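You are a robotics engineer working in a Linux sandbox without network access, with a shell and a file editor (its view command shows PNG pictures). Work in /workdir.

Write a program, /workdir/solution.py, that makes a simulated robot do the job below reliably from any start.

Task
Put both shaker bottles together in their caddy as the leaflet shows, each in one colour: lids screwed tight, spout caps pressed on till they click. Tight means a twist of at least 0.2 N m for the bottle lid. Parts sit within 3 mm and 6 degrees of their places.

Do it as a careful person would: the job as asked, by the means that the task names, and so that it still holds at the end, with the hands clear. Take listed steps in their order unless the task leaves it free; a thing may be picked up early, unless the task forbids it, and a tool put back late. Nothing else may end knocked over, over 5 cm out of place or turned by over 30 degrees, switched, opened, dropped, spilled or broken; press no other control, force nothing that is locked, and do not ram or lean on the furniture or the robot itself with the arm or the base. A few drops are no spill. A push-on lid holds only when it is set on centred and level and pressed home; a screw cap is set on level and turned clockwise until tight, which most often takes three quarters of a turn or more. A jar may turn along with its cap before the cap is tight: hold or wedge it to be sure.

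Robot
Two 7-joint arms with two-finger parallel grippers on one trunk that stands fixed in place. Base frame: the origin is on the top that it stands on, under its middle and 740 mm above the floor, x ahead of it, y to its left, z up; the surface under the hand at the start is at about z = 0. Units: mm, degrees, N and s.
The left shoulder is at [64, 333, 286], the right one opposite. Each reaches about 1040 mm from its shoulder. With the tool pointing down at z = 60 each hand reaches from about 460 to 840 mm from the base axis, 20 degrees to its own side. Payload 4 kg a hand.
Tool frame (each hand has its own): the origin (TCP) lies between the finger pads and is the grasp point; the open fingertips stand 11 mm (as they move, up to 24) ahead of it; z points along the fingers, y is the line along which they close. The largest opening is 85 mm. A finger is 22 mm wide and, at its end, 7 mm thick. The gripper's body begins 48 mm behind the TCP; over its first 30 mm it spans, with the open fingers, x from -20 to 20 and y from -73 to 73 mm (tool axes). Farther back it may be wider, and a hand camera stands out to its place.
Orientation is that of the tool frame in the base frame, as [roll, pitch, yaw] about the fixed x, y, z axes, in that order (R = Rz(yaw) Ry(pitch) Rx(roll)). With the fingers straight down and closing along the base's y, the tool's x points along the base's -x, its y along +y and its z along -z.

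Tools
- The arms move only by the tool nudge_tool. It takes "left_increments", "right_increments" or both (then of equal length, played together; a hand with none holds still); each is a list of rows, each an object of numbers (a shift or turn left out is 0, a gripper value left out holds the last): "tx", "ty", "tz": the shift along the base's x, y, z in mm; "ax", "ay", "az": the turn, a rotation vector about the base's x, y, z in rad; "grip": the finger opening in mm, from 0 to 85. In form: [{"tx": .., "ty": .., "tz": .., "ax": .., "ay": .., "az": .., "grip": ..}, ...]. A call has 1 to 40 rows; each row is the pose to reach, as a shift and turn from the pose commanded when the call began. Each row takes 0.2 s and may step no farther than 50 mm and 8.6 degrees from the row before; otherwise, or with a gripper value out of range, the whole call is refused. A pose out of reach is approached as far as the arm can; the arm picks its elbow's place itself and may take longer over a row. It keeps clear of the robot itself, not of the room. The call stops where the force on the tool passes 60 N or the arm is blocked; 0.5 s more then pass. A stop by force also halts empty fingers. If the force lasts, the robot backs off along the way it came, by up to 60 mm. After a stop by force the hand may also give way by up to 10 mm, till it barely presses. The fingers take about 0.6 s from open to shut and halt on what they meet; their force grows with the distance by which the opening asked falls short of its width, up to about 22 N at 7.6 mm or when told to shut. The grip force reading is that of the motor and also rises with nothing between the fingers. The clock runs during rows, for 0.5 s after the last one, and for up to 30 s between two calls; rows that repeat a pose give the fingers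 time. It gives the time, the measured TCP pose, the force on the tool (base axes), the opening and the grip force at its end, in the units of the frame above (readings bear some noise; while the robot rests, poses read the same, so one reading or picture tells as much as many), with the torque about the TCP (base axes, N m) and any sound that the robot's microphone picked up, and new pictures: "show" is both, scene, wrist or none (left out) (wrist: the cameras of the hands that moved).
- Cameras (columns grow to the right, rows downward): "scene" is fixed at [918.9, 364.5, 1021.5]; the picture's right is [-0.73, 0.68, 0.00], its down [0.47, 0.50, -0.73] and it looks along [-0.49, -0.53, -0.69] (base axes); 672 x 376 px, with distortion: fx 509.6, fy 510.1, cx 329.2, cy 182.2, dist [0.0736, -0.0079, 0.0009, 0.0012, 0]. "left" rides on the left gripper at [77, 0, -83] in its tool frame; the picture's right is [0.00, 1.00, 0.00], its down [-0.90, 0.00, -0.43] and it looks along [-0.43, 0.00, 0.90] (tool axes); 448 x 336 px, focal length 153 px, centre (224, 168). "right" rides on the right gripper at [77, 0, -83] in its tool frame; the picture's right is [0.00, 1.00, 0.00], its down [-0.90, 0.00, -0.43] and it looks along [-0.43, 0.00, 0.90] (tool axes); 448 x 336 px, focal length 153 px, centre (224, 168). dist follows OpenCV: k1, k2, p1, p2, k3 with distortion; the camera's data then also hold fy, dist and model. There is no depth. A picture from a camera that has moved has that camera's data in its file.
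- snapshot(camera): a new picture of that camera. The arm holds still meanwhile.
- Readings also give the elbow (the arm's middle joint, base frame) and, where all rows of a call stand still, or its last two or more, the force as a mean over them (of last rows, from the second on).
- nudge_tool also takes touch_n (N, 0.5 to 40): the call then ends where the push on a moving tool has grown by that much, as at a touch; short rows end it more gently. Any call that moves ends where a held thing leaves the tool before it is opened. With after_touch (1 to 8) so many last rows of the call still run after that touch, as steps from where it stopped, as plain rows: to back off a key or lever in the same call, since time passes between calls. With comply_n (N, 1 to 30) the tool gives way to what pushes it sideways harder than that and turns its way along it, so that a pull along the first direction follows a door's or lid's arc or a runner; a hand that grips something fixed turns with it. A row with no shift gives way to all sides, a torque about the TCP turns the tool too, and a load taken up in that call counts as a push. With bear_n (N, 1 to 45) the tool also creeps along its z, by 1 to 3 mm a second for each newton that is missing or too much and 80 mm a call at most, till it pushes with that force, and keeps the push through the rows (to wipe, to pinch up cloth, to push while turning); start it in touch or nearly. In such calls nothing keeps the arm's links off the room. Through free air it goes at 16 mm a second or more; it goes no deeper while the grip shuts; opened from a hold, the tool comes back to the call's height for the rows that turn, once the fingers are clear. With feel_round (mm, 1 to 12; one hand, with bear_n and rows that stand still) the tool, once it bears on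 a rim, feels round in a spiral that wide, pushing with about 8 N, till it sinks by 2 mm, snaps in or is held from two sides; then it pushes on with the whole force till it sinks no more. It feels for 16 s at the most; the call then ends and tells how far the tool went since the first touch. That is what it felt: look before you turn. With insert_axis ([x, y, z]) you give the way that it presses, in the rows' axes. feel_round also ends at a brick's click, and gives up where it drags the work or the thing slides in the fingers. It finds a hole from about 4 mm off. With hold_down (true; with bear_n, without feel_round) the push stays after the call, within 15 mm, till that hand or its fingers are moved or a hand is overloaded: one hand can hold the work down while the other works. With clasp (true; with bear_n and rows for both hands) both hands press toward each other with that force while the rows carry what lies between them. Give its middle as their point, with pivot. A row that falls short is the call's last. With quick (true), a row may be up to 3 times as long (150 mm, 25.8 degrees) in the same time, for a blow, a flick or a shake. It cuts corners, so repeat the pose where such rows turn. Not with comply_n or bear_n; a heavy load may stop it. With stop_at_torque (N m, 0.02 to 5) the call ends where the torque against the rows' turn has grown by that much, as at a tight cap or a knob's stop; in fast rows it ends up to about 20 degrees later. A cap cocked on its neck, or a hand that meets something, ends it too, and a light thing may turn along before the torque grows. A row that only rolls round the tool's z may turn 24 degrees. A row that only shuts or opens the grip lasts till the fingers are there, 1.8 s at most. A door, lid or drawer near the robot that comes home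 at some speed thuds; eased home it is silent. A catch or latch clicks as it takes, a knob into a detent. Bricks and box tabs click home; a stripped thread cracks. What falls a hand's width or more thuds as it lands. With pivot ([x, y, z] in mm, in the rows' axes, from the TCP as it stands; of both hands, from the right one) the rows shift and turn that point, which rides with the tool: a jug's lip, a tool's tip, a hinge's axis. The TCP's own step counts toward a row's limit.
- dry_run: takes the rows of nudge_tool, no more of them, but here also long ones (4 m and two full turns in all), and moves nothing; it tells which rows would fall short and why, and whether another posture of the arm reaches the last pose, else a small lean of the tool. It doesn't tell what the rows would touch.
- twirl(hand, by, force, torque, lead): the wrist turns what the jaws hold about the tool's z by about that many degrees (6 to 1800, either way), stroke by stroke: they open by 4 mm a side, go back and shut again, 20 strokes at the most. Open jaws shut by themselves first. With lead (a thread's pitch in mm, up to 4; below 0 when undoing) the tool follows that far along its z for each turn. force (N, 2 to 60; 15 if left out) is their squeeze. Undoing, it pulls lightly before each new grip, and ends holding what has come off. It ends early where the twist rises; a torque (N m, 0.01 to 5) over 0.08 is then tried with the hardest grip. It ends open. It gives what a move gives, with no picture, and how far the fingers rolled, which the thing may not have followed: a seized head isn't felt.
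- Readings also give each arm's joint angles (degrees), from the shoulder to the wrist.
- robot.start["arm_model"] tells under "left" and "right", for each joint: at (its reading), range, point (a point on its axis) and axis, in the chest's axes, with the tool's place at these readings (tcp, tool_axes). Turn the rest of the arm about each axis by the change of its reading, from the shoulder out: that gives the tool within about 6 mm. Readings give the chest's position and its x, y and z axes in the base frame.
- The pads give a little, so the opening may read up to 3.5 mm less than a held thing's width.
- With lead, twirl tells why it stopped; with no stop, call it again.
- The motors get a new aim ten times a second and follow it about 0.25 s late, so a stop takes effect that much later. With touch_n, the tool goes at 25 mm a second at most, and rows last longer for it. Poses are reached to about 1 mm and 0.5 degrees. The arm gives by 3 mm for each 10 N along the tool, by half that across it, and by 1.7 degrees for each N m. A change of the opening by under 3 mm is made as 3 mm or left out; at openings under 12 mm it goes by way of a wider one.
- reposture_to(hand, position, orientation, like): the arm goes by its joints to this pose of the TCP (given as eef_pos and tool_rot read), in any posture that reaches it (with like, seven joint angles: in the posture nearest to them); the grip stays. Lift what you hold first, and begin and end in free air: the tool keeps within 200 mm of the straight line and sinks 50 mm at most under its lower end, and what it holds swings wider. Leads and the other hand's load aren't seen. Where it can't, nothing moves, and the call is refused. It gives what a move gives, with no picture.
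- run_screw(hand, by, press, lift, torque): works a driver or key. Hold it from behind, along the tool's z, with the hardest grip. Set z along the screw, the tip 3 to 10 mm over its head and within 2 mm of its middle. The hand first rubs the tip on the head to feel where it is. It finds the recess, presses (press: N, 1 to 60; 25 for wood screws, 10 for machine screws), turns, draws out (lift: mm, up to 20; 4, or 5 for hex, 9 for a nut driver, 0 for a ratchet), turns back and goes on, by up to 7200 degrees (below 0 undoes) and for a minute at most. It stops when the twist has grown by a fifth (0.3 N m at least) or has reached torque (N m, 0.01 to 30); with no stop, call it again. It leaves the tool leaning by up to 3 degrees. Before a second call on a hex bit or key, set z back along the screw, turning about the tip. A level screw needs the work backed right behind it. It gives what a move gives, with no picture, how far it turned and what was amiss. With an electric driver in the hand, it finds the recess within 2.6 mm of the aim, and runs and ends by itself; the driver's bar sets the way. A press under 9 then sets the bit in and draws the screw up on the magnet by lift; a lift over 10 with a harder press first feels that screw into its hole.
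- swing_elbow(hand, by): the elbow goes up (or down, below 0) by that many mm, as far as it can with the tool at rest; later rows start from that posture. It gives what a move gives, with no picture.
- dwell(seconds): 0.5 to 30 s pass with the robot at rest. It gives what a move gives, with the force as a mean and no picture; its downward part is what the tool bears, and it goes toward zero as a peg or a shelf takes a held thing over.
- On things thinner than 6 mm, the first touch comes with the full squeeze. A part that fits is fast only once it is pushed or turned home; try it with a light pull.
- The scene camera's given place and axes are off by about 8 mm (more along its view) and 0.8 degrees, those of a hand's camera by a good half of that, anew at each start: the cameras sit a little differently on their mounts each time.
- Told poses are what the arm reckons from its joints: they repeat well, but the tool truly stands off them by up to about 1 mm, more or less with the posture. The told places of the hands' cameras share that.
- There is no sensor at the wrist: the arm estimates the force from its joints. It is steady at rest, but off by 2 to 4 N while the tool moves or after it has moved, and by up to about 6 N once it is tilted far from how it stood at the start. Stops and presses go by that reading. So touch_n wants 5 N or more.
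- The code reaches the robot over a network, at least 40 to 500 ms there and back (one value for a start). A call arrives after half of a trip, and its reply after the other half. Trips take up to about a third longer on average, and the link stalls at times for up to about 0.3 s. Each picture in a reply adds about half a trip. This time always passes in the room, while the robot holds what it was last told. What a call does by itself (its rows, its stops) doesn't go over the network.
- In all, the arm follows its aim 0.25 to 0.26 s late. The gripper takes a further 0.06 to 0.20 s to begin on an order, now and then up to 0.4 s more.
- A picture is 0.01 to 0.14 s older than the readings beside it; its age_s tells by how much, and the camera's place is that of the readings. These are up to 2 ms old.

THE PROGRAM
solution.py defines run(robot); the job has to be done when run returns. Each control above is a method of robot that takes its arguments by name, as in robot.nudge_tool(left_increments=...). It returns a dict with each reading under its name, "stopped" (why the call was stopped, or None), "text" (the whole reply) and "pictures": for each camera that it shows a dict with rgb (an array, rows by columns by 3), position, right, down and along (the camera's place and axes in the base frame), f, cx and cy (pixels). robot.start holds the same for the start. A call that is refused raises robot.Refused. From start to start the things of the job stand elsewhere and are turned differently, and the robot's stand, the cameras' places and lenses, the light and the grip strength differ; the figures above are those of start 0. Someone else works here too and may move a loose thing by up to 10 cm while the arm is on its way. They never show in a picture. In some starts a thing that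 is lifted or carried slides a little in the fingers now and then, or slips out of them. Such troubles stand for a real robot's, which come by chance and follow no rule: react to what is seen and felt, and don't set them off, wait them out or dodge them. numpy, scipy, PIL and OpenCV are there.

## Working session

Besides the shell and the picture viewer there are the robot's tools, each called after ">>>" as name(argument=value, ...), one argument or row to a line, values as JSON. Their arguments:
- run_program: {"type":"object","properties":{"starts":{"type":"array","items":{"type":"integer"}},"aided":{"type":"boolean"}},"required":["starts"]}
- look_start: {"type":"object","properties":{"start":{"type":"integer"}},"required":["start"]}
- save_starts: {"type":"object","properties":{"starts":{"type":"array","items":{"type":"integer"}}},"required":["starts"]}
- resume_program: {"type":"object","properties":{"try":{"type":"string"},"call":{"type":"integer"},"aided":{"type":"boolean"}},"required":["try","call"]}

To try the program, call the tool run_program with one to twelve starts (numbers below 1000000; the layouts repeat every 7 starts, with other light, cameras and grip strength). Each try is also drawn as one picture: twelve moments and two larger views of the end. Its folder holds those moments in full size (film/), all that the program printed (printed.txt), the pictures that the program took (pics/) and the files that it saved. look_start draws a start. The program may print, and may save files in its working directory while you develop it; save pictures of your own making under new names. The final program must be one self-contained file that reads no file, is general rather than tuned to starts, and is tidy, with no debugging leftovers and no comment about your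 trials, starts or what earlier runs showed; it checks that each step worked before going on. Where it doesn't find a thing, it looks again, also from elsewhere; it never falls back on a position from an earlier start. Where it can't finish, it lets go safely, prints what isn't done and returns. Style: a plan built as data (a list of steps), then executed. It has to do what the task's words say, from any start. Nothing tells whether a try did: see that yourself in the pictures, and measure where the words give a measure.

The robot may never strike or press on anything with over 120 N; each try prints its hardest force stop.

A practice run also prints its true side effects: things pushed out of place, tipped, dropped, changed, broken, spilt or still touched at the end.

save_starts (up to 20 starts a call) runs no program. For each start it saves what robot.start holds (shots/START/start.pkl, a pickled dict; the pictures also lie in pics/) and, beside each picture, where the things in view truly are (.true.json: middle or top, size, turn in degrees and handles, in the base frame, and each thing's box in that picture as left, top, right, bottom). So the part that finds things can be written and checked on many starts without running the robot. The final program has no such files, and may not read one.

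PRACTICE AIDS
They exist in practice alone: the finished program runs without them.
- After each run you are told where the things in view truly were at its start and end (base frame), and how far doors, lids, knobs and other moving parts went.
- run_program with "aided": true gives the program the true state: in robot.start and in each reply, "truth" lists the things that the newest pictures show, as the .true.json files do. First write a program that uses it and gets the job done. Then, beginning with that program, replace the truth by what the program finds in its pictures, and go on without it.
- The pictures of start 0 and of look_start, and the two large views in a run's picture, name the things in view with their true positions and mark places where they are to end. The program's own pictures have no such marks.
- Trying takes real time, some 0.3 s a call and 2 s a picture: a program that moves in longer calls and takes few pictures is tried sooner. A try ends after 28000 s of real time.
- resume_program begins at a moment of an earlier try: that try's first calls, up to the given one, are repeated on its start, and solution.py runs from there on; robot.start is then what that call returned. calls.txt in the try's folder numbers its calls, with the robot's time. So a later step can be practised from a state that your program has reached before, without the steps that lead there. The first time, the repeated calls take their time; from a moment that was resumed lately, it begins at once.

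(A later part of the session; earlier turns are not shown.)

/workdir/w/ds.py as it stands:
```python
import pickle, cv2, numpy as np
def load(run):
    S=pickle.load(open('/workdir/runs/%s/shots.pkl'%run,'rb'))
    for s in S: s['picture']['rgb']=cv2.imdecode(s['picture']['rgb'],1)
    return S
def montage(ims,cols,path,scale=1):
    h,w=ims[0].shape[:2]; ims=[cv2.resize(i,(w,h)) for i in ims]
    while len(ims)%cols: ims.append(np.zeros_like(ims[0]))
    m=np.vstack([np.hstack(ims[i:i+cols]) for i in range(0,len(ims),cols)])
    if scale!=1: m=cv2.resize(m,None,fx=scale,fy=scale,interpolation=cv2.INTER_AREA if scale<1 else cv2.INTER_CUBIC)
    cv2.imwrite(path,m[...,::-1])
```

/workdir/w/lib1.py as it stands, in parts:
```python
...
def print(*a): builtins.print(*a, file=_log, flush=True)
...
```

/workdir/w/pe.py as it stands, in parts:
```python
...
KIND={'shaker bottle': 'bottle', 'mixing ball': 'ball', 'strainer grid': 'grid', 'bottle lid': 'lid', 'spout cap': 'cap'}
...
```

```bash
cd /workdir; sed -n '/STEP 8 /,/TROUBLE/p' runs/034_start100/log.txt | cut -c1-260; echo; sed -n '/STEP 3 /,/STEP 4 /p' runs/034_start101/log.txt | cut -c1-230 | tail -22; grep -h " lower .*lid" runs/03[0-24]_*/log.txt | awk '{print $NF}' | sort -n | tr '\n' ' '; echo; for k in bottle grid cap; do grep -h " lower [a-z]* $k" runs/03[0-24]_*/log.txt | awk '{print $NF}' | sort -n | tr '\n' ' '; echo; done
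```

```text
 611.5 #383 STEP 8 screw teal lid
 613.0 #384    . nud r 2 [199.4, -436.8, 147.3] [ 67. -78.] F [2.5, -3.0, -1.2] w 82.4 q [-112   64  -35  116  -10   75  147]   
 621.4 #385    . rep r 0 [236.7, -762.4, 141.9] [-75.  15.] F [1.0, -0.4, -0.3] w 82.4 q [-68  41   2  80  -3  74  -4]   
 622.3 #386    . nud r 2 [236.9, -762.6, 116.9] [-75.  15.] F [1.0, -1.4, 0.0] w 82.4 q [-68  43   1  81  -2  71  -5]   
 622.3 #387 look teal lid 0.85 1.0 [-0.8  0.5  0. ]
 622.3 #387 LOOK True teal lid err [ 0.1  0.1 -0.5] tilt 0/0.0 
 624.2 #388    . nud r 6 [236.0, -761.7, 61.7] [-75.  15.] F [1.3, -0.8, 0.4] w 82.4 q [-68  47   2  84  -3  63  -4]   
 624.2 #389 look teal lid 0.91 1.0 [0.1 0.1 0. ]
 624.2 #389 LOOK True teal lid err [ 0.1  0.2 -0.5] tilt 0/0.0 
 625.3 #390    . nud r 2 [234.9, -762.2, 62.1] [-75.  15.] F [1.7, -0.6, -0.3] w 82.4 q [-68  48   1  84  -3  63  -4]   
 626.2 #391    . nud r 2 [237.0, -762.1, 61.7] [-75.  15.] F [1.8, -0.5, -0.3] w 82.4 q [-68  48   2  84  -3  63  -4]   
 627.2 #392    . nud r 2 [235.9, -761.6, 61.9] [-75.  16.] F [1.8, -0.9, -0.5] w 82.4 q [-68  48   1  84  -3  64  -4]   
 630.1 #393    . nud r 12 [236.0, -761.5, 27.5] [-75.  16.] F [2.3, -1.0, 1.0] w 82.4 q [-68  51   2  84  -3  60  -4] {'touch_n': 6}  
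 631.5 #394    . nud r 2 [236.1, -761.5, 27.7] [-75.  15.] F [2.3, -1.0, 1.0] w 59.2 q [-68  51   2  84  -3  60  -4]   
 632.7 #395    . nud r 3 [235.5, -762.0, 52.5] [-75.  15.] F [1.5, -2.1, -0.2] w 59.2 q [-68  49   2  84  -3  63  -4]   
 638.7 #396    . nud r 27 [180.8, -327.7, 214.6] [ 0. 15.] F [1.2, 0.2, 0.5] w 59.2 q [-27  -6 -24 133  -2  68   5]   
 639.6 #397    . nud r 2 [181.9, -328.4, 214.3] [ 0. 15.] F [0.6, 1.0, 0.4] w 59.2 q [-27  -6 -25 133  -2  68   4]   
 639.6 #398 load teal lid [(np.float64(0.76), [-0.5, 0.0, 0.5], np.float64(0.0)), (np.float64(0.78), [-0.8, -0.0, 1.0], np.float64(-0.1)), (np.float64(0.75), [-1.0, 0.0, 0.8], np.float64(-0.2))]
 639.6 #398 look teal bottle 0.51 1.0 [1.7 0.4 0. ]
 639.6 #398 LOOK True teal bottle err [1.  0.6 0. ] tilt 0/0.0 | HELD teal lid err [-0.5 -0.5 -0.3] tilt 0/0.3
 640.9 #399    . nud r 3 [213.5, -326.7, 214.5] [-0. 16.] F [0.0, -0.7, 0.3] w 59.2 q [-26  -1 -26 129   0  68   0]   
 642.5 #400    . nud r 5 [213.0, -327.7, 157.3] [ 0. 15.] F [1.8, -1.0, -0.3] w 59.2 q [-24   7 -26 136   3  53  -4]   
 643.4 #401    . nud r 2 [214.0, -327.1, 156.7] [-0. 16.] F [1.4, -1.4, -0.5] w 59.2 q [-24   8 -26 136   3  53  -6]   
 644.6 #402    . nud r 2 [213.8, -327.4, 157.6] [ 0. 15.] F [1.8, -1.5, -0.6] w 59.2 q [-24   7 -26 136   3  53  -5]   
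 646.5 #403    . nud r 8 [213.8, -327.8, 145.5] [ 0. 15.] F [1.3, -1.1, 1.4] w 59.2 q [-26  10 -30 137   5  50  -7] {'touch_n': 7.0} stopped in row 7 (right hand): the force on the tool changed by as much as was asked; the commanded pose now l 
 647.5 #404    . nud r 4 [213.7, -327.8, 145.5] [ 0. 15.] F [1.2, -0.6, 0.6] w 59.2 q [-26  10 -30 137   5  50  -7] {'touch_n': 7.0} stopped in row 2 (right hand): the force on the tool changed by as much as was asked; the commanded pose now l 
 647.5 #404 lower teal lid [0. 0. 0.] short 1.5
 648.6 #405    . nud r 2 [213.7, -327.8, 145.4] [ 0. 15.] F [1.5, -0.7, -0.1] w 72.0 q [-26  10 -30 137   5  50  -7]   
 650.0 #406    . nud r 4 [213.5, -327.1, 200.1] [ 0. 15.] F [1.4, 0.2, 0.4] w 72.0 q [-29   1 -29 131   0  64   0]   
 651.1 #407    . nud r 2 [213.6, -327.1, 200.0] [ 0. 15.] F [1.4, 0.3, 0.3] w 85.1 q [-29   1 -29 131   0  64   0]   
 653.2 #408    . rep r 0 [173.9, -326.9, 200.2] [ 0. 15.] F [2.2, -1.3, 0.7] w 85.1 q [  0  -6   0 137   0  64   0]   
 654.2 #409    . nud r 2 [173.2, -327.7, 200.2] [ 0. 15.] F [2.2, -1.0, 0.7] w 85.1 q [  0  -6   0 137   0  64   0]   
 654.2 #410 look teal lid 0.07 0.58 [ 3.9 -8.   0. ]
 654.2 #410 LOOK False teal lid err [  7.  100.6  25.5] tilt 0/0.0 
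 657.6 #411    . rep r 0 [191.9, -310.1, 259.8] [-44.   0.] F [0.7, -0.9, -0.6] w 85.1 q [  6 -23  -1 132   0  71 -51]   
 658.6 #412    . nud r 2 [191.9, -310.1, 259.8] [-44.   0.] F [0.5, -0.8, -0.6] w 85.1 q [  6 -23  -1 132   0  71 -51]   
 658.6 #413 look teal lid 0.0 0.71 [ 8.3 -1.1  0. ]
 658.6 #413 LOOK False teal lid err [  7.  100.6  25.5] tilt 0/0.0 
 664.7 #414    . rep r 0 [192.9, -345.1, 259.4] [46. -0.] F [0.8, 0.3, 0.5] w 85.1 q [ -5 -23   1 132   0  70  52]   
 665.6 #415    . nud r 2 [191.9, -345.8, 260.5] [46.  0.] F [1.5, 0.0, 0.4] w 85.1 q [ -6 -23   0 132   1  71  52]   
 665.6 #416 look teal lid 0.0 0.64 [ 5.8 -1.2  0. ]
 665.6 #416 LOOK False teal lid err [  7.  100.6  25.5] tilt 0/0.0 
 671.7 #417    . rep r 0 [191.9, -309.6, 260.0] [-44.  -0.] F [0.6, -1.9, -0.4] w 85.1 q [  6 -23  -1 132   0  71 -51]   
 672.7 #418    . nud r 2 [192.6, -310.5, 259.9] [-44.  -0.] F [0.5, -1.4, -0.2] w 85.1 q [  6 -23  -1 132   0  71 -51]   
 678.8 #420    . rep r 0 [192.0, -345.3, 259.6] [46. -0.] F [1.0, -0.8, 0.6] w 85.1 q [ -6 -23   1 132   0  71  53]   
 679.8 #421    . nud r 2 [193.1, -345.5, 260.5] [46.  0.] F [0.2, -1.2, 0.8] w 85.1 q [ -6 -22   0 132   0  71  52]   
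 679.8 #422 found teal lid 0.68 [ 126.2 -378.3   32.8] [ 0.6  0.4 -0.7]
 679.8 #422 SEARCH True teal lid err [0.7 1.2 0.4] tilt 137/135.1 [ 126.2 -378.3   32.8] [0.6, 0.38, -0.71] True
 679.8 #422 TROUBLE the teal lid is not in its place
 686.8 #425 STEP 8 screw teal lid
 689.9 #426    . rep r 0 [363.5, -541.3, 336.4] [-35.  -0.] F [0.2, -0.8, -0.1] w 85.1 q [-35   8   0  92   0  80   0]   
 692.7 #427    . rep r 0 [407.9, -235.4, 333.5] [15.  0.] F [0.3, -1.3, 0.1] w 85.1 q [15  7  0 94  0 79  0]   
 695.5 #428    . rep r 0 [206.1, -12.1, 329.7] [65.  0.] F [1.8, -0.9, 0.5] w 85.1 q [61  6 -4 96  1 78 -1]   
 696.5 #429    . nud r 2 [206.0, -11.9, 330.5] [66. -0.] F [1.2, -0.4, 0.5] w 85.1 q [61  6 -4 96  0 78  0]   
 698.8 #431    . rep r 0 [353.9, -140.9, 330.4] [33.  0.] F [-0.1, -0.1, 0.7] w 85.1 q [32  6  0 96  0 78  1]   
 700.9 #432    . rep r 0 [409.6, -328.8, 329.9] [0. 0.] F [0.5, 0.0, 0.7] w 85.1 q [ 1  6  1 96  0 78  1]   
 701.9 #433    . nud r 2 [410.4, -327.8, 329.9] [-0. -0.] F [1.0, -0.4, 0.9] w 85.1 q [ 1  6  1 96  0 78  0]   
 704.2 #435    . rep r 0 [356.3, -517.3, 330.5] [-32.  -0.] F [1.5, 0.0, 0.5] w 85.1 q [-30   6   3  96   0  78   0]   
 706.4 #436    . rep r 0 [209.6, -646.8, 329.9] [-65.   0.] F [1.2, 0.0, 0.8] w 85.1 q [-60   6   6  96  -1  78   1]   
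 707.4 #437    . nud r 2 [209.7, -646.7, 329.8] [-65.  -0.] F [1.0, -0.6, 0.7] w 85.1 q [-60   6   6  96   0  78   1]   
 707.4 #438 found teal lid 0.56 [ 126.4 -378.3   33. ] [ 0.6  0.3 -0.7]
 707.4 #438 SEARCH True teal lid err [1.  0.8 0.5] tilt 137/135.7 [ 126.4 -378.3   33. ] [0.6, 0.35, -0.72] True
 707.4 #438 TROUBLE no way to take the teal lid
 711.9 #440 STEP 8 screw teal lid
 715.0 #441    . rep r 0 [365.6, -539.8, 336.9] [-34.  -0.] F [0.9, -0.9, 0.9] w 85.1 q [-34   8   1  92   0  80   0]   
 717.9 #442    . rep r 0 [406.2, -229.6, 333.6] [16. -0.] F [0.2, -1.0, 0.0] w 85.1 q [17  7  1 94  0 79  0]   
 720.8 #443    . rep r 0 [197.6, -8.8, 329.4] [67. -0.] F [1.3, -0.2, 0.1] w 85.1 q [63  6 -4 96  0 78  0]   
 721.7 #444    . nud r 2 [199.2, -8.3, 330.4] [67.  0.] F [0.8, -0.1, 0.6] w 85.1 q [63  6 -4 96  0 78  0]   
 724.1 #446    . rep r 0 [350.5, -133.6, 330.4] [34.  0.] F [0.7, 0.7, 1.1] w 85.1 q [34  6  0 96  0 78  0]   
 726.3 #447    . rep r 0 [409.5, -320.0, 330.0] [2. 0.] F [0.6, 0.1, 0.2] w 85.1 q [ 3  6  2 96  0 78  1]   
 727.2 #448    . nud r 2 [409.9, -319.5, 329.7] [2. 0.] F [0.4, 0.0, 0.3] w 85.1 q [ 3  6  2 96  0 78  1]   
 729.5 #450    . rep r 0 [361.4, -509.0, 330.4] [-31.   0.] F [1.1, 0.2, 0.5] w 85.1 q [-30   6   1  96   0  78   0]   
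 731.7 #451    . rep r 0 [217.0, -643.1, 329.9] [-63.   0.] F [2.2, -0.1, -0.2] w 85.1 q [-59   6   5  96   0  78   1]   
 732.6 #452    . nud r 2 [218.3, -642.3, 329.9] [-63.  -0.] F [1.7, 0.0, -0.6] w 85.1 q [-58   5   5  97   0  78   1]   
 732.6 #453 found teal lid 0.62 [ 125.5 -381.2   33. ] [ 0.5  0.5 -0.7]
 732.6 #453 SEARCH True teal lid err [-1.1 -0.4  0.5] tilt 137/135.8 [ 125.5 -381.2   33. ] [0.53, 0.45, -0.72] True
 732.6 #453 TROUBLE no way to take the teal lid
 737.1 #455 STEP 8 screw teal lid
 740.3 #456    . rep r 0 [374.7, -525.6, 337.5] [-32.   0.] F [1.0, -0.8, 0.0] w 85.1 q [-34   9  -2  91   0  80   0]   
 743.3 #457    . rep r 0 [395.9, -199.2, 333.4] [21.  0.] F [1.4, -1.1, 0.2] w 85.1 q [19  7 -2 94  0 79  0]   
 746.4 #458    . rep r 0 [152.8, 7.6, 330.3] [74. -0.] F [1.4, -0.7, 0.0] w 85.1 q [74  6 -1 96  0 78  0]   
 747.4 #459    . nud r 2 [154.1, 6.9, 330.2] [75.  0.] F [0.6, -0.5, -0.5] w 85.1 q [73  6 -1 96  0 79  0]   
 749.8 #461    . rep r 0 [320.6, -96.7, 330.0] [42.  0.] F [0.2, -0.8, 0.3] w 85.1 q [40  6 -1 96  0 78  1]   
 751.9 #462    . rep r 0 [405.1, -272.5, 329.5] [ 9. -0.] F [-0.2, 0.4, 1.0] w 85.1 q [ 9  6 -1 96  0 78  0]   
 752.9 #463    . nud r 2 [404.8, -271.9, 330.8] [ 9. -0.] F [-0.2, 0.0, 0.6] w 85.1 q [ 9  6 -1 96  0 78  0]   
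 755.3 #465    . rep r 0 [382.3, -466.8, 330.0] [-23.  -0.] F [0.5, 0.9, 0.0] w 85.1 q [-23   6   1  96   0  78   1]   
 757.4 #466    . rep r 0 [258.0, -619.0, 329.9] [-55.   0.] F [1.7, -0.1, 0.8] w 85.1 q [-53   6   4  96   0  78   1]   
 758.4 #467    . nud r 2 [259.0, -618.0, 329.9] [-55.   0.] F [1.1, -0.2, 1.0] w 85.1 q [-52   6   3  96   0  78   0]   
 758.4 #468 found teal lid 0.6 [ 125.9 -381.7   32.9] [ 0.5  0.5 -0.7]
 758.4 #468 SEARCH True teal lid err [-1.1 -0.4  0.5] tilt 137/135.5 [ 125.9 -381.7   32.9] [0.51, 0.48, -0.71] True
 758.4 #468 TROUBLE no way to take the teal lid
 763.2 #470 STEP 8 screw teal lid
 766.3 #471    . rep r 0 [370.0, -533.1, 337.6] [-33.  -0.] F [0.7, -1.3, 0.8] w 85.1 q [-34   8   0  92   0  80   0]   
 769.2 #472    . rep r 0 [400.9, -215.3, 333.5] [19. -0.] F [0.6, -1.8, 1.4] w 85.1 q [18  7 -1 94  0 79  0]   
 772.2 #473    . rep r 0 [177.1, -0.4, 330.0] [70.  0.] F [1.0, 0.8, 0.9] w 85.1 q [66  6 -6 96  1 78 -1]   
 773.1 #474    . nud r 2 [177.4, -0.5, 330.1] [71.  0.] F [1.2, 0.5, 0.5] w 85.1 q [65  6 -5 96  0 78  0]   
 775.5 #476    . rep r 0 [336.1, -115.5, 329.9] [38.  0.] F [0.2, -0.2, 1.1] w 85.1 q [38  6  0 96  0 78  1]   
 777.5 #477    . rep r 0 [408.8, -297.1, 329.5] [ 6. -0.] F [0.7, 0.5, 0.8] w 85.1 q [ 6  6  1 96  0 78  0]   
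 778.5 #478    . nud r 2 [408.1, -296.5, 330.6] [ 6. -0.] F [0.8, 0.0, 0.5] w 85.1 q [ 6  6  1 96  0 78  0]   
 780.8 #480    . rep r 0 [371.8, -489.4, 330.3] [-27.   0.] F [1.1, 0.8, 0.6] w 85.1 q [-24   6   4  96  -1  78   1]   
 783.0 #481    . rep r 0 [237.2, -631.9, 330.0] [-59.   0.] F [2.1, 0.8, 0.5] w 85.1 q [-57   6   3  96   0  78   1]   
 783.9 #482    . nud r 2 [237.4, -631.9, 330.0] [-60.   0.] F [2.3, 1.0, 0.6] w 85.1 q [-57   6   3  96   0  78   0]   
 783.9 #483 found teal lid 0.62 [ 125.3 -381.7   32.9] [ 0.5  0.5 -0.7]
 783.9 #483 SEARCH True teal lid err [-1.7 -0.4  0.5] tilt 137/135.4 [ 125.3 -381.7   32.9] [0.52, 0.48, -0.71] True
 783.9 #483 TROUBLE no way to take the teal lid
 788.7 #485 STEP 8 screw teal lid
 791.3 #486    . rep r 0 [333.7, -582.7, 337.5] [-43.   0.] F [0.5, -0.8, -0.1] w 85.1 q [-43   9   0  91   0  80   0]   
 793.9 #487    . rep r 0 [425.2, -333.8, 335.2] [-1.  0.] F [0.4, -1.6, 0.0] w 85.1 q [-2  8 -2 93  0 79  0]   
 796.4 #488    . rep r 0 [327.6, -93.2, 332.9] [42.  0.] F [2.4, -1.6, 0.1] w 85.1 q [40  7 -2 94  0 79  0]   
 799.0 #489    . rep r 0 [98.0, 17.5, 329.6] [84.  0.] F [1.0, 0.1, -0.7] w 85.1 q [79  6 -4 96  0 78  0]   
 799.9 #490    . nud r 2 [100.1, 17.8, 330.4] [84.  0.] F [0.4, 0.1, -0.4] w 85.1 q [79  6 -4 96  0 78  0]   
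 802.3 #492    . rep r 0 [280.2, -58.1, 330.1] [51.  0.] F [0.5, 0.5, 0.8] w 85.1 q [52  6  2 96  0 78  0]   
 804.4 #493    . rep r 0 [391.8, -218.6, 329.9] [19.  0.] F [0.5, -0.1, 1.1] w 85.1 q [22  6  4 96 -1 78  1]   
 805.3 #494    . nud r 2 [391.6, -218.0, 330.0] [19. -0.] F [0.5, -0.2, 0.7] w 85.1 q [22  6  4 96  0 78  0]   
 807.5 #496    . rep r 0 [399.0, -414.3, 329.9] [-14.   0.] F [1.4, 0.6, 0.1] w 85.1 q [-10   6   4  96   0  78   1]   
 809.8 #497    . rep r 0 [301.0, -583.6, 329.6] [-46.   0.] F [1.2, 0.2, -0.4] w 85.1 q [-47   6   0  96   0  78   1]   
 810.8 #498    . nud r 2 [301.8, -582.8, 330.7] [-47.  -0.] F [0.7, 0.0, -0.4] w 85.1 q [-46   6   0  96   0  78   0]   
 810.8 #499 found teal lid 0.63 [ 124.9 -377.8   33. ] [ 0.6  0.4 -0.7]
 810.8 #499 SEARCH True teal lid err [-1.   2.1  0.5] tilt 137/135.6 [ 124.9 -377.8   33. ] [0.58, 0.4, -0.71] True
 810.8 #499 TROUBLE no way to take the teal lid

 208.2 #115    . nud r 2 [295.0, -600.6, 64.2] [-45.  22.] F [-2.2, -0.6, 0.4] w 50.5 q [-47  42   1 100   0  60   3]   
 209.2 #116    . nud r 2 [294.3, -599.5, 64.8] [-45.  22.] F [-2.1, -0.1, 0.3] w 50.5 q [-47  41   1 101   0  59   3]   
 211.7 #117    . nud r 10 [294.2, -599.5, 35.1] [-45.  22.] F [-2.0, -0.4, 1.6] w 50.5 q [-47  45   2 102   0  55   3] {'touch_n': 6}  
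 213.0 #118    . nud r 2 [294.3, -599.6, 35.2] [-45.  22.] F [-2.0, -0.5, 1.8] w 28.1 q [-47  45   2 102   0  55   3]   
 214.2 #119    . nud r 3 [294.1, -599.5, 60.4] [-45.  22.] F [-1.1, -0.4, -1.1] w 28.1 q [-47  42   2 101   0  59   3]   
 218.4 #120    . nud r 18 [166.3, -340.9, 251.8] [ 0. 22.] F [0.0, 0.7, 0.1] w 28.1 q [-22  -6 -16 128   0  80   6]   
 219.5 #121    . nud r 3 [166.6, -341.9, 202.5] [ 0. 21.] F [-1.3, -0.7, 1.2] w 28.1 q [-20  -1 -17 134   1  68   3]   
 219.5 #122 load ball for the yellow bottle [(np.float64(0.65), [0.1, -0.1, 0.2], np.float64(-0.0)), (np.float64(0.67), [-0.3, 0.1, 0.9], np.float64(-0.0)), (np.float64(0.31), [5.0, 0.1, 12.1], np.float64(0.0))]
 219.5 #122 look yellow bottle 0.6 1.0 [ 1.1 -0.2  0. ]
 219.5 #122 LOOK True yellow bottle err [ 0.6 -0.5  0. ] tilt 0/0.0 | HELD ball for the yellow bottle err [0.5 0.1 0.1] tilt /0.3
 220.8 #123    . nud r 3 [198.1, -341.6, 202.3] [ 0. 21.] F [-1.7, -0.5, 0.8] w 28.1 q [-19   4 -18 130   2  68   0]   
 222.4 #124    . nud r 5 [198.0, -341.4, 144.2] [ 0. 22.] F [-0.8, -0.5, 0.6] w 28.1 q [-20  13 -20 136   5  54  -4]   
 223.9 #125    . nud r 5 [197.9, -341.5, 131.8] [ 0. 22.] F [-0.7, 0.0, 3.2] w 28.1 q [-19  15 -19 137   6  51  -5] {'touch_n': 7.0}  
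 223.9 #125 lower ball for the yellow bottle [0. 0. 0.] short -2.6
 225.0 #126    . nud r 2 [198.1, -341.5, 131.4] [ 0. 22.] F [-0.1, -0.5, 3.1] w 34.0 q [-19  15 -19 137   6  51  -5]   ['heard: thud']
 226.4 #127    . nud r 4 [197.7, -341.3, 185.7] [ 0. 22.] F [-1.6, 0.5, -1.9] w 34.0 q [-21   6 -20 132   3  64   0]   
 227.7 #128    . nud r 2 [197.8, -341.3, 185.6] [ 0. 22.] F [-1.6, 0.5, -1.9] w 85.1 q [-21   6 -20 131   3  64   0]   
 229.3 #129    . nud r 5 [158.1, -341.5, 185.9] [ 0. 22.] F [0.4, 0.3, -0.4] w 85.1 q [-22   1 -19 137   2  64   3]   
 230.2 #130    . nud r 2 [157.1, -340.9, 185.9] [ 0. 22.] F [0.1, -0.1, 0.1] w 85.1 q [-22   1 -19 137   2  64   2]   
 230.2 #131 look ball for the yellow bottle 0.21 1.0 [4.4 1.1 0. ]
 230.2 #131 LOOK True ball for the yellow bottle err [-1.4  0.5  0. ] tilt /0.0 
 230.2 #131 STEP 4 install ball for the teal bottle
-1.1 -1.0 -1.0 -0.9 -0.8 -0.8 -0.8 -0.7 -0.7 -0.7 -0.7 -0.7 -0.7 -0.7 -0.7 -0.7 -0.7 -0.6 -0.6 -0.6 -0.6 -0.6 -0.6 -0.6 -0.6 -0.5 -0.5 -0.5 -0.5 -0.4 -0.4 -0.4 -0.4 -0.4 -0.4 -0.4 -0.4 -0.4 -0.4 -0.4 -0.4 -0.3 -0.3 -0.3 -0.3 -0.3 -0.3 -0.3 -0.3 -0.3 -0.3 -0.3 -0.3 -0.3 -0.2 -0.2 -0.2 -0.2 -0.2 -0.1 -0.1 -0.1 -0.1 -0.1 -0.1 -0.0 0.1 0.2 1.0 1.5 1.7 2.9 
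-1.8 -1.4 -1.3 -1.2 -1.2 -1.1 -1.1 -1.1 -1.1 -1.0 -1.0 -0.9 -0.9 -0.9 -0.9 -0.8 -0.8 -0.8 -0.8 -0.8 -0.8 -0.7 -0.6 -0.5 -0.5 -0.5 -0.5 -0.4 -0.4 -0.4 -0.4 -0.4 -0.4 -0.4 -0.4 -0.4 -0.4 -0.3 -0.3 -0.3 -0.3 -0.2 -0.2 -0.2 -0.2 -0.2 -0.1 -0.1 -0.1 -0.1 -0.1 -0.1 -0.1 -0.0 0.0 0.0 0.1 0.1 0.1 0.1 0.2 0.2 0.2 0.2 0.2 0.3 0.5 0.5 0.5 0.6 0.9 2.1 6.4 13.9 14.0 14.0 14.0 14.0 14.0 14.0 14.1 14.2 14.2 14.2 14.3 14.3 16.8 17.6 17.9 18.0 18.1 19.0 21.9 22.0 22.8 23.4 23.7 25.6 25.6 25.6 25.7 25.8 25.9 26.2 26.2 
-4.0 -1.9 -1.1 -1.0 -0.9 -0.6 -0.6 -0.5 -0.5 -0.5 -0.5 -0.5 -0.4 -0.4 -0.4 -0.4 -0.4 -0.4 -0.3 -0.3 -0.3 -0.3 -0.3 -0.3 -0.3 -0.3 -0.3 -0.3 -0.3 -0.2 -0.2 -0.2 -0.2 -0.2 -0.2 -0.2 -0.2 -0.2 -0.1 -0.1 -0.1 -0.1 -0.1 -0.1 -0.1 -0.1 -0.1 -0.1 -0.0 -0.0 -0.0 -0.0 0.0 0.0 0.0 0.0 0.1 0.1 0.1 0.1 0.1 0.1 0.1 0.2 0.2 0.5 0.8 1.7 2.2 3.6 4.3 5.7 11.4 11.7 12.0 12.0 12.2 12.3 12.4 12.5 12.5 12.8 12.8 12.8 12.8 12.9 12.9 12.9 12.9 13.0 13.0 13.1 13.1 13.2 13.2 13.3 13.3 13.3 13.5 13.6 13.7 13.9 14.0 
-2.0 -1.3 -1.0 -1.0 -0.8 -0.6 -0.6 -0.5 -0.4 -0.4 -0.3 -0.2 -0.2 -0.2 -0.2 -0.1 -0.1 -0.1 -0.1 -0.1 -0.1 -0.1 -0.1 -0.1 -0.0 -0.0 -0.0 -0.0 0.0 0.0 0.0 0.0 0.1 0.1 0.1 0.1 0.1 0.1 0.1 0.1 0.1 0.1 0.1 0.1 0.1 0.1 0.1 0.2 0.2 0.2 0.2 0.2 0.2 0.2 0.2 0.2 0.2 0.3 0.3 0.3 0.3 0.3 0.3 0.3 0.3 0.3 0.4 0.4 0.5 1.1 
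```

```bash
cd /workdir/w; python - <<'E'
from pe import *
S=load('034_start100')
for s in S:
    if not(170<s['call']<425) or not s['truth']: continue
    o=[]
    for t in s['truth']:
        if 'size' in t and t['name'] in KIND and t['name']!='mixing ball' and t['size'][0] in (58,46,60): o.append('%s %s t%s y%s'%(KIND[t['name']],t['centre'],t['tilt'],t['yaw']))
    print(s['call'],s['tag'][-2:],' | '.join(o))
E
sed -n '/STEP 6 /,/STEP 7 /p' ../runs/034_start100/log.txt | cut -c1-200 | tail -22; ls ../runs/034_start100/film
```

```text
171 ['insert', 'check_seated'] bottle [208.0, -328.0, 68.0] t0 y-104.0 | grid [161.0, -660.0, 17.0] t0 y-96.0 | lid [235.0, -759.0, 22.0] t0 y-96.0
179 ['fetch', 'stays'] bottle [208.0, -328.0, 68.0] t0 y-104.0 | grid [161.0, -660.0, 17.0] t0 y-96.0 | lid [235.0, -759.0, 22.0] t0 y-96.0
181 ['fetch', 'stays'] bottle [208.0, -328.0, 68.0] t0 y-104.0 | grid [161.0, -660.0, 17.0] t0 y-96.0 | lid [235.0, -759.0, 22.0] t0 y-96.0
188 ['hover', 'stays'] bottle [208.0, -328.0, 68.0] t0 y-104.0 | grid [161.0, -660.0, 17.0] t0 y-96.0 | lid [235.0, -759.0, 22.0] t0 y-96.0
200 ['insert', 'check_seated'] bottle [208.0, -328.0, 68.0] t0 y-104.0 | grid [161.0, -660.0, 17.0] t0 y-96.0 | lid [235.0, -759.0, 22.0] t0 y-96.0
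205 ['fetch', 'stays'] bottle [208.0, -328.0, 68.0] t0 y-104.0 | grid [161.0, -660.0, 17.0] t0 y-96.0 | lid [235.0, -759.0, 22.0] t0 y-96.0
207 ['fetch', 'stays'] bottle [208.0, -328.0, 68.0] t0 y-104.0 | grid [161.0, -660.0, 17.0] t0 y-96.0 | lid [235.0, -759.0, 22.0] t0 y-96.0
216 ['hover', 'stays'] bottle [208.0, -328.0, 68.0] t0 y-104.0 | grid [180.0, -328.0, 204.0] t0 y-22.0 | lid [235.0, -759.0, 22.0] t0 y-96.0
228 ['insert', 'check_seated'] bottle [208.0, -328.0, 68.0] t0 y-104.0 | grid [208.0, -328.0, 125.0] t0 y-22.0 | lid [235.0, -759.0, 22.0] t0 y-96.0
233 ['fetch', 'stays'] bottle [208.0, -328.0, 68.0] t0 y-104.0 | grid [208.0, -328.0, 125.0] t0 y-22.0 | lid [235.0, -759.0, 22.0] t0 y-96.0
235 ['fetch', 'stays'] bottle [208.0, -328.0, 68.0] t0 y-104.0 | grid [208.0, -328.0, 125.0] t0 y-22.0 | lid [235.0, -759.0, 22.0] t0 y-96.0
242 ['hover', 'stays'] bottle [208.0, -328.0, 68.0] t0 y-104.0 | grid [208.0, -328.0, 125.0] t0 y-22.0 | lid [235.0, -759.0, 22.0] t0 y-96.0
253 ['insert', 'check_seated'] bottle [208.0, -328.0, 68.0] t0 y-104.0 | grid [208.0, -328.0, 125.0] t0 y-22.0 | lid [235.0, -759.0, 22.0] t0 y-96.0
266 ['screw', 'stays'] bottle [208.0, -328.0, 68.0] t0 y-104.0 | grid [208.0, -328.0, 125.0] t0 y-22.0 | lid [235.0, -759.0, 22.0] t0 y-96.0
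270 ['_heighted', 'height'] bottle [208.0, -328.0, 68.0] t0 y-104.0 | grid [208.0, -328.0, 125.0] t0 y-22.0 | lid [235.0, -759.0, 22.0] t0 y-96.0
278 ['_heighted', 'height'] bottle [208.0, -328.0, 68.0] t0 y-104.0 | grid [208.0, -328.0, 125.0] t0 y-22.0 | lid [235.0, -759.0, 22.0] t0 y-96.0
285 ['_heighted', 'height'] bottle [208.0, -328.0, 68.0] t0 y-104.0 | grid [208.0, -328.0, 125.0] t0 y-22.0 | lid [235.0, -759.0, 22.0] t0 y-96.0
292 ['_heighted', 'height'] bottle [208.0, -328.0, 68.0] t0 y-104.0 | grid [208.0, -328.0, 125.0] t0 y-22.0 | lid [235.0, -759.0, 22.0] t0 y-96.0
299 ['_heighted', 'height'] bottle [208.0, -328.0, 68.0] t0 y-104.0 | grid [208.0, -328.0, 125.0] t0 y-22.0 | lid [235.0, -759.0, 22.0] t0 y-96.0
305 ['_heighted', 'height'] bottle [208.0, -328.0, 68.0] t0 y-104.0 | grid [208.0, -328.0, 125.0] t0 y-22.0 | lid [235.0, -759.0, 22.0] t0 y-96.0
311 ['_heighted', 'height'] bottle [208.0, -328.0, 68.0] t0 y-104.0 | grid [208.0, -328.0, 125.0] t0 y-22.0 | lid [235.0, -759.0, 22.0] t0 y-96.0
319 ['_heighted', 'height'] bottle [208.0, -328.0, 68.0] t0 y-104.0 | grid [208.0, -328.0, 125.0] t0 y-22.0 | lid [235.0, -759.0, 22.0] t0 y-96.0
325 ['_heighted', 'height'] bottle [208.0, -328.0, 68.0] t0 y-104.0 | grid [208.0, -328.0, 125.0] t0 y-22.0 | lid [235.0, -759.0, 22.0] t0 y-96.0
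332 ['_heighted', 'height'] bottle [208.0, -328.0, 68.0] t0 y-104.0 | grid [208.0, -328.0, 125.0] t0 y-22.0 | lid [235.0, -759.0, 22.0] t0 y-96.0
339 ['_heighted', 'height'] bottle [208.0, -328.0, 68.0] t0 y-104.0 | grid [208.0, -328.0, 125.0] t0 y-22.0 | lid [235.0, -759.0, 22.0] t0 y-96.0
346 ['_heighted', 'height'] bottle [208.0, -328.0, 68.0] t0 y-104.0 | grid [208.0, -328.0, 125.0] t0 y-22.0 | lid [235.0, -759.0, 22.0] t0 y-96.0
354 ['_heighted', 'height'] bottle [208.0, -328.0, 68.0] t0 y-104.0 | grid [208.0, -328.0, 125.0] t0 y-22.0 | lid [235.0, -759.0, 22.0] t0 y-96.0
360 ['_heighted', 'height'] bottle [208.0, -328.0, 68.0] t0 y-104.0 | grid [208.0, -328.0, 125.0] t0 y-22.0 | lid [235.0, -759.0, 22.0] t0 y-96.0
367 ['_heighted', 'height'] bottle [209.0, -328.0, 68.0] t0 y-104.0 | grid [208.0, -328.0, 125.0] t0 y-22.0 | lid [235.0, -759.0, 22.0] t0 y-96.0
375 ['_heighted', 'height'] bottle [209.0, -328.0, 68.0] t0 y-104.0 | grid [208.0, -328.0, 125.0] t0 y-22.0 | lid [235.0, -759.0, 22.0] t0 y-96.0
387 ['fetch', 'stays'] bottle [209.0, -328.0, 68.0] t0 y-104.0 | grid [208.0, -328.0, 125.0] t0 y-22.0 | lid [235.0, -759.0, 22.0] t0 y-96.0
389 ['fetch', 'stays'] bottle [209.0, -328.0, 68.0] t0 y-104.0 | grid [208.0, -328.0, 125.0] t0 y-22.0 | lid [235.0, -759.0, 22.0] t0 y-96.0
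398 ['hover', 'stays'] bottle [209.0, -328.0, 68.0] t0 y-104.0 | grid [208.0, -328.0, 125.0] t0 y-22.0 | lid [179.0, -328.0, 208.0] t0 y-21.0
410 ['insert', 'check_seated'] bottle [210.0, -328.0, 68.0] t0 y-104.0 | grid [206.0, -329.0, 125.0] t50 y-41.0 | lid [136.0, -373.0, 20.0] t137 y178.0
413 ['<genexpr>', 'views_from'] bottle [210.0, -328.0, 68.0] t0 y-104.0 | grid [206.0, -329.0, 125.0] t50 y-41.0 | lid [136.0, -373.0, 20.0] t137 y178.0
416 ['<genexpr>', 'views_from'] bottle [210.0, -328.0, 68.0] t0 y-104.0 | grid [206.0, -329.0, 125.0] t50 y-41.0 | lid [136.0, -373.0, 20.0] t137 y178.0
419 ['search', 'views_from'] bottle [210.0, -328.0, 68.0] t0 y-104.0 | grid [206.0, -329.0, 125.0] t50 y-41.0 | lid [136.0, -373.0, 20.0] t137 y178.0
422 ['search', 'views_from'] bottle [210.0, -328.0, 68.0] t0 y-104.0 | grid [206.0, -329.0, 125.0] t50 y-41.0 | lid [136.0, -373.0, 20.0] t137 y178.0
 363.7 #212    . nud r 2 [162.4, -664.2, 41.7] [-75.  15.] F [1.5, -0.9, 2.2] w 10.8 q [-72  40   2 109  -2  46   1]   
 364.9 #213    . nud r 3 [162.5, -664.3, 66.6] [-75.  15.] F [0.4, -0.8, -0.2] w 10.8 q [-72  37   2 108  -2  50   1]   
 369.3 #214    . nud r 19 [182.3, -327.9, 228.9] [-0. 15.] F [1.9, -1.0, 0.7] w 10.8 q [-31  -8 -27 131  -3  72   6]   
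 370.2 #215    . nud r 2 [184.1, -328.1, 228.7] [-0. 16.] F [1.4, -0.8, 1.2] w 10.8 q [-31  -7 -27 131  -2  72   5]   
 370.2 #216 load teal grid [(np.float64(0.86), [0.4, -0.1, 0.4], np.float64(0.0)), (np.float64(0.93), [-0.4, -0.1, 1.8], np.float64(-0.5)), (np.float64(0.92), [-0.6, -0.2, 1.8], np.float64(-0.6))]
 370.2 #216 look teal bottle 0.54 1.0 [-0.3  0.4  0. ]
 370.2 #216 LOOK True teal bottle err [0.3 0.2 0. ] tilt 0/0.0 | HELD teal grid err [-0.3 -0.1 -0.9] tilt 0/0.3
 371.5 #217    . nud r 3 [212.1, -327.7, 229.0] [ 0. 15.] F [0.0, -0.2, 0.9] w 10.8 q [-30  -3 -29 127  -1  70   2]   
 373.1 #218    . nud r 5 [212.2, -328.2, 170.3] [ 0. 16.] F [1.7, 0.0, 1.5] w 10.8 q [-28   5 -30 134   2  57  -3]   
 374.0 #219    . nud r 2 [213.6, -327.5, 171.8] [-0. 15.] F [1.6, 0.4, 0.9] w 10.8 q [-27   5 -30 134   2  57  -4]   
 375.0 #220    . nud r 2 [213.0, -328.0, 170.7] [ 0. 16.] F [2.0, 0.6, 1.0] w 10.8 q [-28   5 -30 134   2  57  -3]   
 377.4 #221    . nud r 10 [212.1, -328.3, 149.8] [ 0. 16.] F [1.7, -1.2, 1.3] w 10.8 q [-26   9 -29 136   4  51  -6] {'touch_n': 7.0} stopped in row 9 (right hand): the force on the tool changed by as
 378.4 #222    . nud r 3 [212.2, -328.4, 149.8] [-0. 16.] F [1.8, -1.3, 1.1] w 10.8 q [-26   9 -29 136   4  51  -6] {'touch_n': 7.0} stopped in row 2 (right hand): the force on the tool changed by as 
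 378.4 #222 lower teal grid [0. 0. 0.] short -0.4
 379.6 #223    . nud r 2 [212.1, -328.4, 149.8] [-0. 16.] F [1.8, -1.2, 0.4] w 17.6 q [-26   9 -29 136   4  51  -6]   
 380.9 #224    . nud r 4 [211.7, -327.4, 204.4] [-0. 15.] F [1.4, -0.7, 0.9] w 17.6 q [-29   0 -28 130   0  65   0]   
 382.5 #225    . nud r 2 [211.7, -327.3, 204.4] [ 0. 16.] F [1.4, -0.6, 1.0] w 85.1 q [-28   0 -28 130   0  65   0]   
 384.5 #226    . rep r 0 [171.4, -327.2, 204.9] [ 0. 16.] F [3.1, 0.2, 0.9] w 85.1 q [  0  -6  -1 136   0  66   0]   
 385.5 #227    . nud r 2 [172.1, -326.9, 203.5] [ 0. 15.] F [2.4, -0.4, 0.6] w 85.1 q [ -1  -7   0 136   0  65   0]   
 385.5 #228 look teal grid 0.48 1.0 [-0.1 -0.6  0. ]
 385.5 #228 LOOK True teal grid err [ 0.3  0.2 -0.5] tilt 0/0.0 
 385.5 #228 STEP 7 screw yellow lid
00_0s.png
01_28s.png
02_73s.png
03_103s.png
04_156s.png
05_194s.png
06_270s.png
07_334s.png
08_463s.png
09_570s.png
10_746s.png
11_816s.png
```

```bash
cd /workdir && ls && wc -l src/* && cat mk.sh res.sh final.py sub.py
```

```text
final.py
mk.sh
pics
res.sh
runs
shots
solution.py
src
st.sh
start0
sub.py
w
  197 src/a_base.py
  252 src/b_world.py
  347 src/c_eyes.py
  197 src/c_sight.py
   75 src/c_stub.py
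  229 src/d_motion.py
  103 src/dev.py
  434 src/e_skills.py
 1834 total
cd /workdir; cat src/a_base.py src/b_world.py src/c_sight.py src/c_eyes.py src/d_motion.py src/e_skills.py src/dev.py > solution.py; for x in "$@"; do echo "$x" >> solution.py; done; python -c "import ast;ast.parse(open('solution.py').read())"
# usage: sh res.sh RUN STEP [eyes]
cd /workdir; sh mk.sh "$3"; python - $1 $2 <<'PY'
import sys, zlib, base64
d=open('runs/%s/step%02d.bin'%(sys.argv[1],int(sys.argv[2])),'rb').read()
open('solution.py','a').write('\nRESUME = %r\n'%base64.b64encode(zlib.compress(d)))
PY
grep "STEP $2 " runs/$1/log.txt
import ast, re
src = ''.join(open(f'src/{n}.py').read() for n in ('a_base','b_world','c_sight','c_eyes','d_motion','e_skills'))
out = [l for l in src.split('\n') if not re.match(r'\s*(note|checkpoint)\(', l)]
text = '\n'.join(out)
tree = ast.parse(text)
open('solution.py','w').write(text)
names = {n.id for n in ast.walk(tree) if isinstance(n, ast.Name) and isinstance(n.ctx, ast.Load)} | {n.attr for n in ast.walk(tree) if isinstance(n, ast.Attribute)}
for n in ast.walk(tree):
    if isinstance(n, (ast.FunctionDef, ast.ClassDef)) and n.name not in names and not n.name.startswith('__') and n.name != 'run': print('unused def', n.name)
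    if isinstance(n, (ast.Import, ast.ImportFrom)):
        for a in n.names:
            if (a.asname or a.name) not in names: print('unused import', a.name)
    if isinstance(n, ast.FunctionDef):
        loads = {m.id for m in ast.walk(n) if isinstance(m, ast.Name) and isinstance(m.ctx, ast.Load)}
        for m in ast.walk(n):
            if isinstance(m, ast.Name) and isinstance(m.ctx, ast.Store) and m.id not in loads and m.id != '_': print('unused local', n.name, m.id)
        for a in n.args.args:
            if a.arg not in loads and a.arg not in ('self',): print('unused arg', n.name, a.arg)
for n in tree.body:
    if isinstance(n, ast.Assign):
        for m in ast.walk(n):
            if isinstance(m, ast.Name) and isinstance(m.ctx, ast.Store) and m.id not in names: print('unused global', m.id)
print(len(out), 'lines; longest', max(map(len, out)))
def sub(f, a, b):
    s=open(f).read(); assert s.count(a)==1, (f,s.count(a),a); open(f,'w').write(s.replace(a,b))
A,B,S,C,D,E=['/workdir/src/%s.py'%n for n in ('a_base','b_world','c_sight','c_eyes','d_motion','e_skills')]
```

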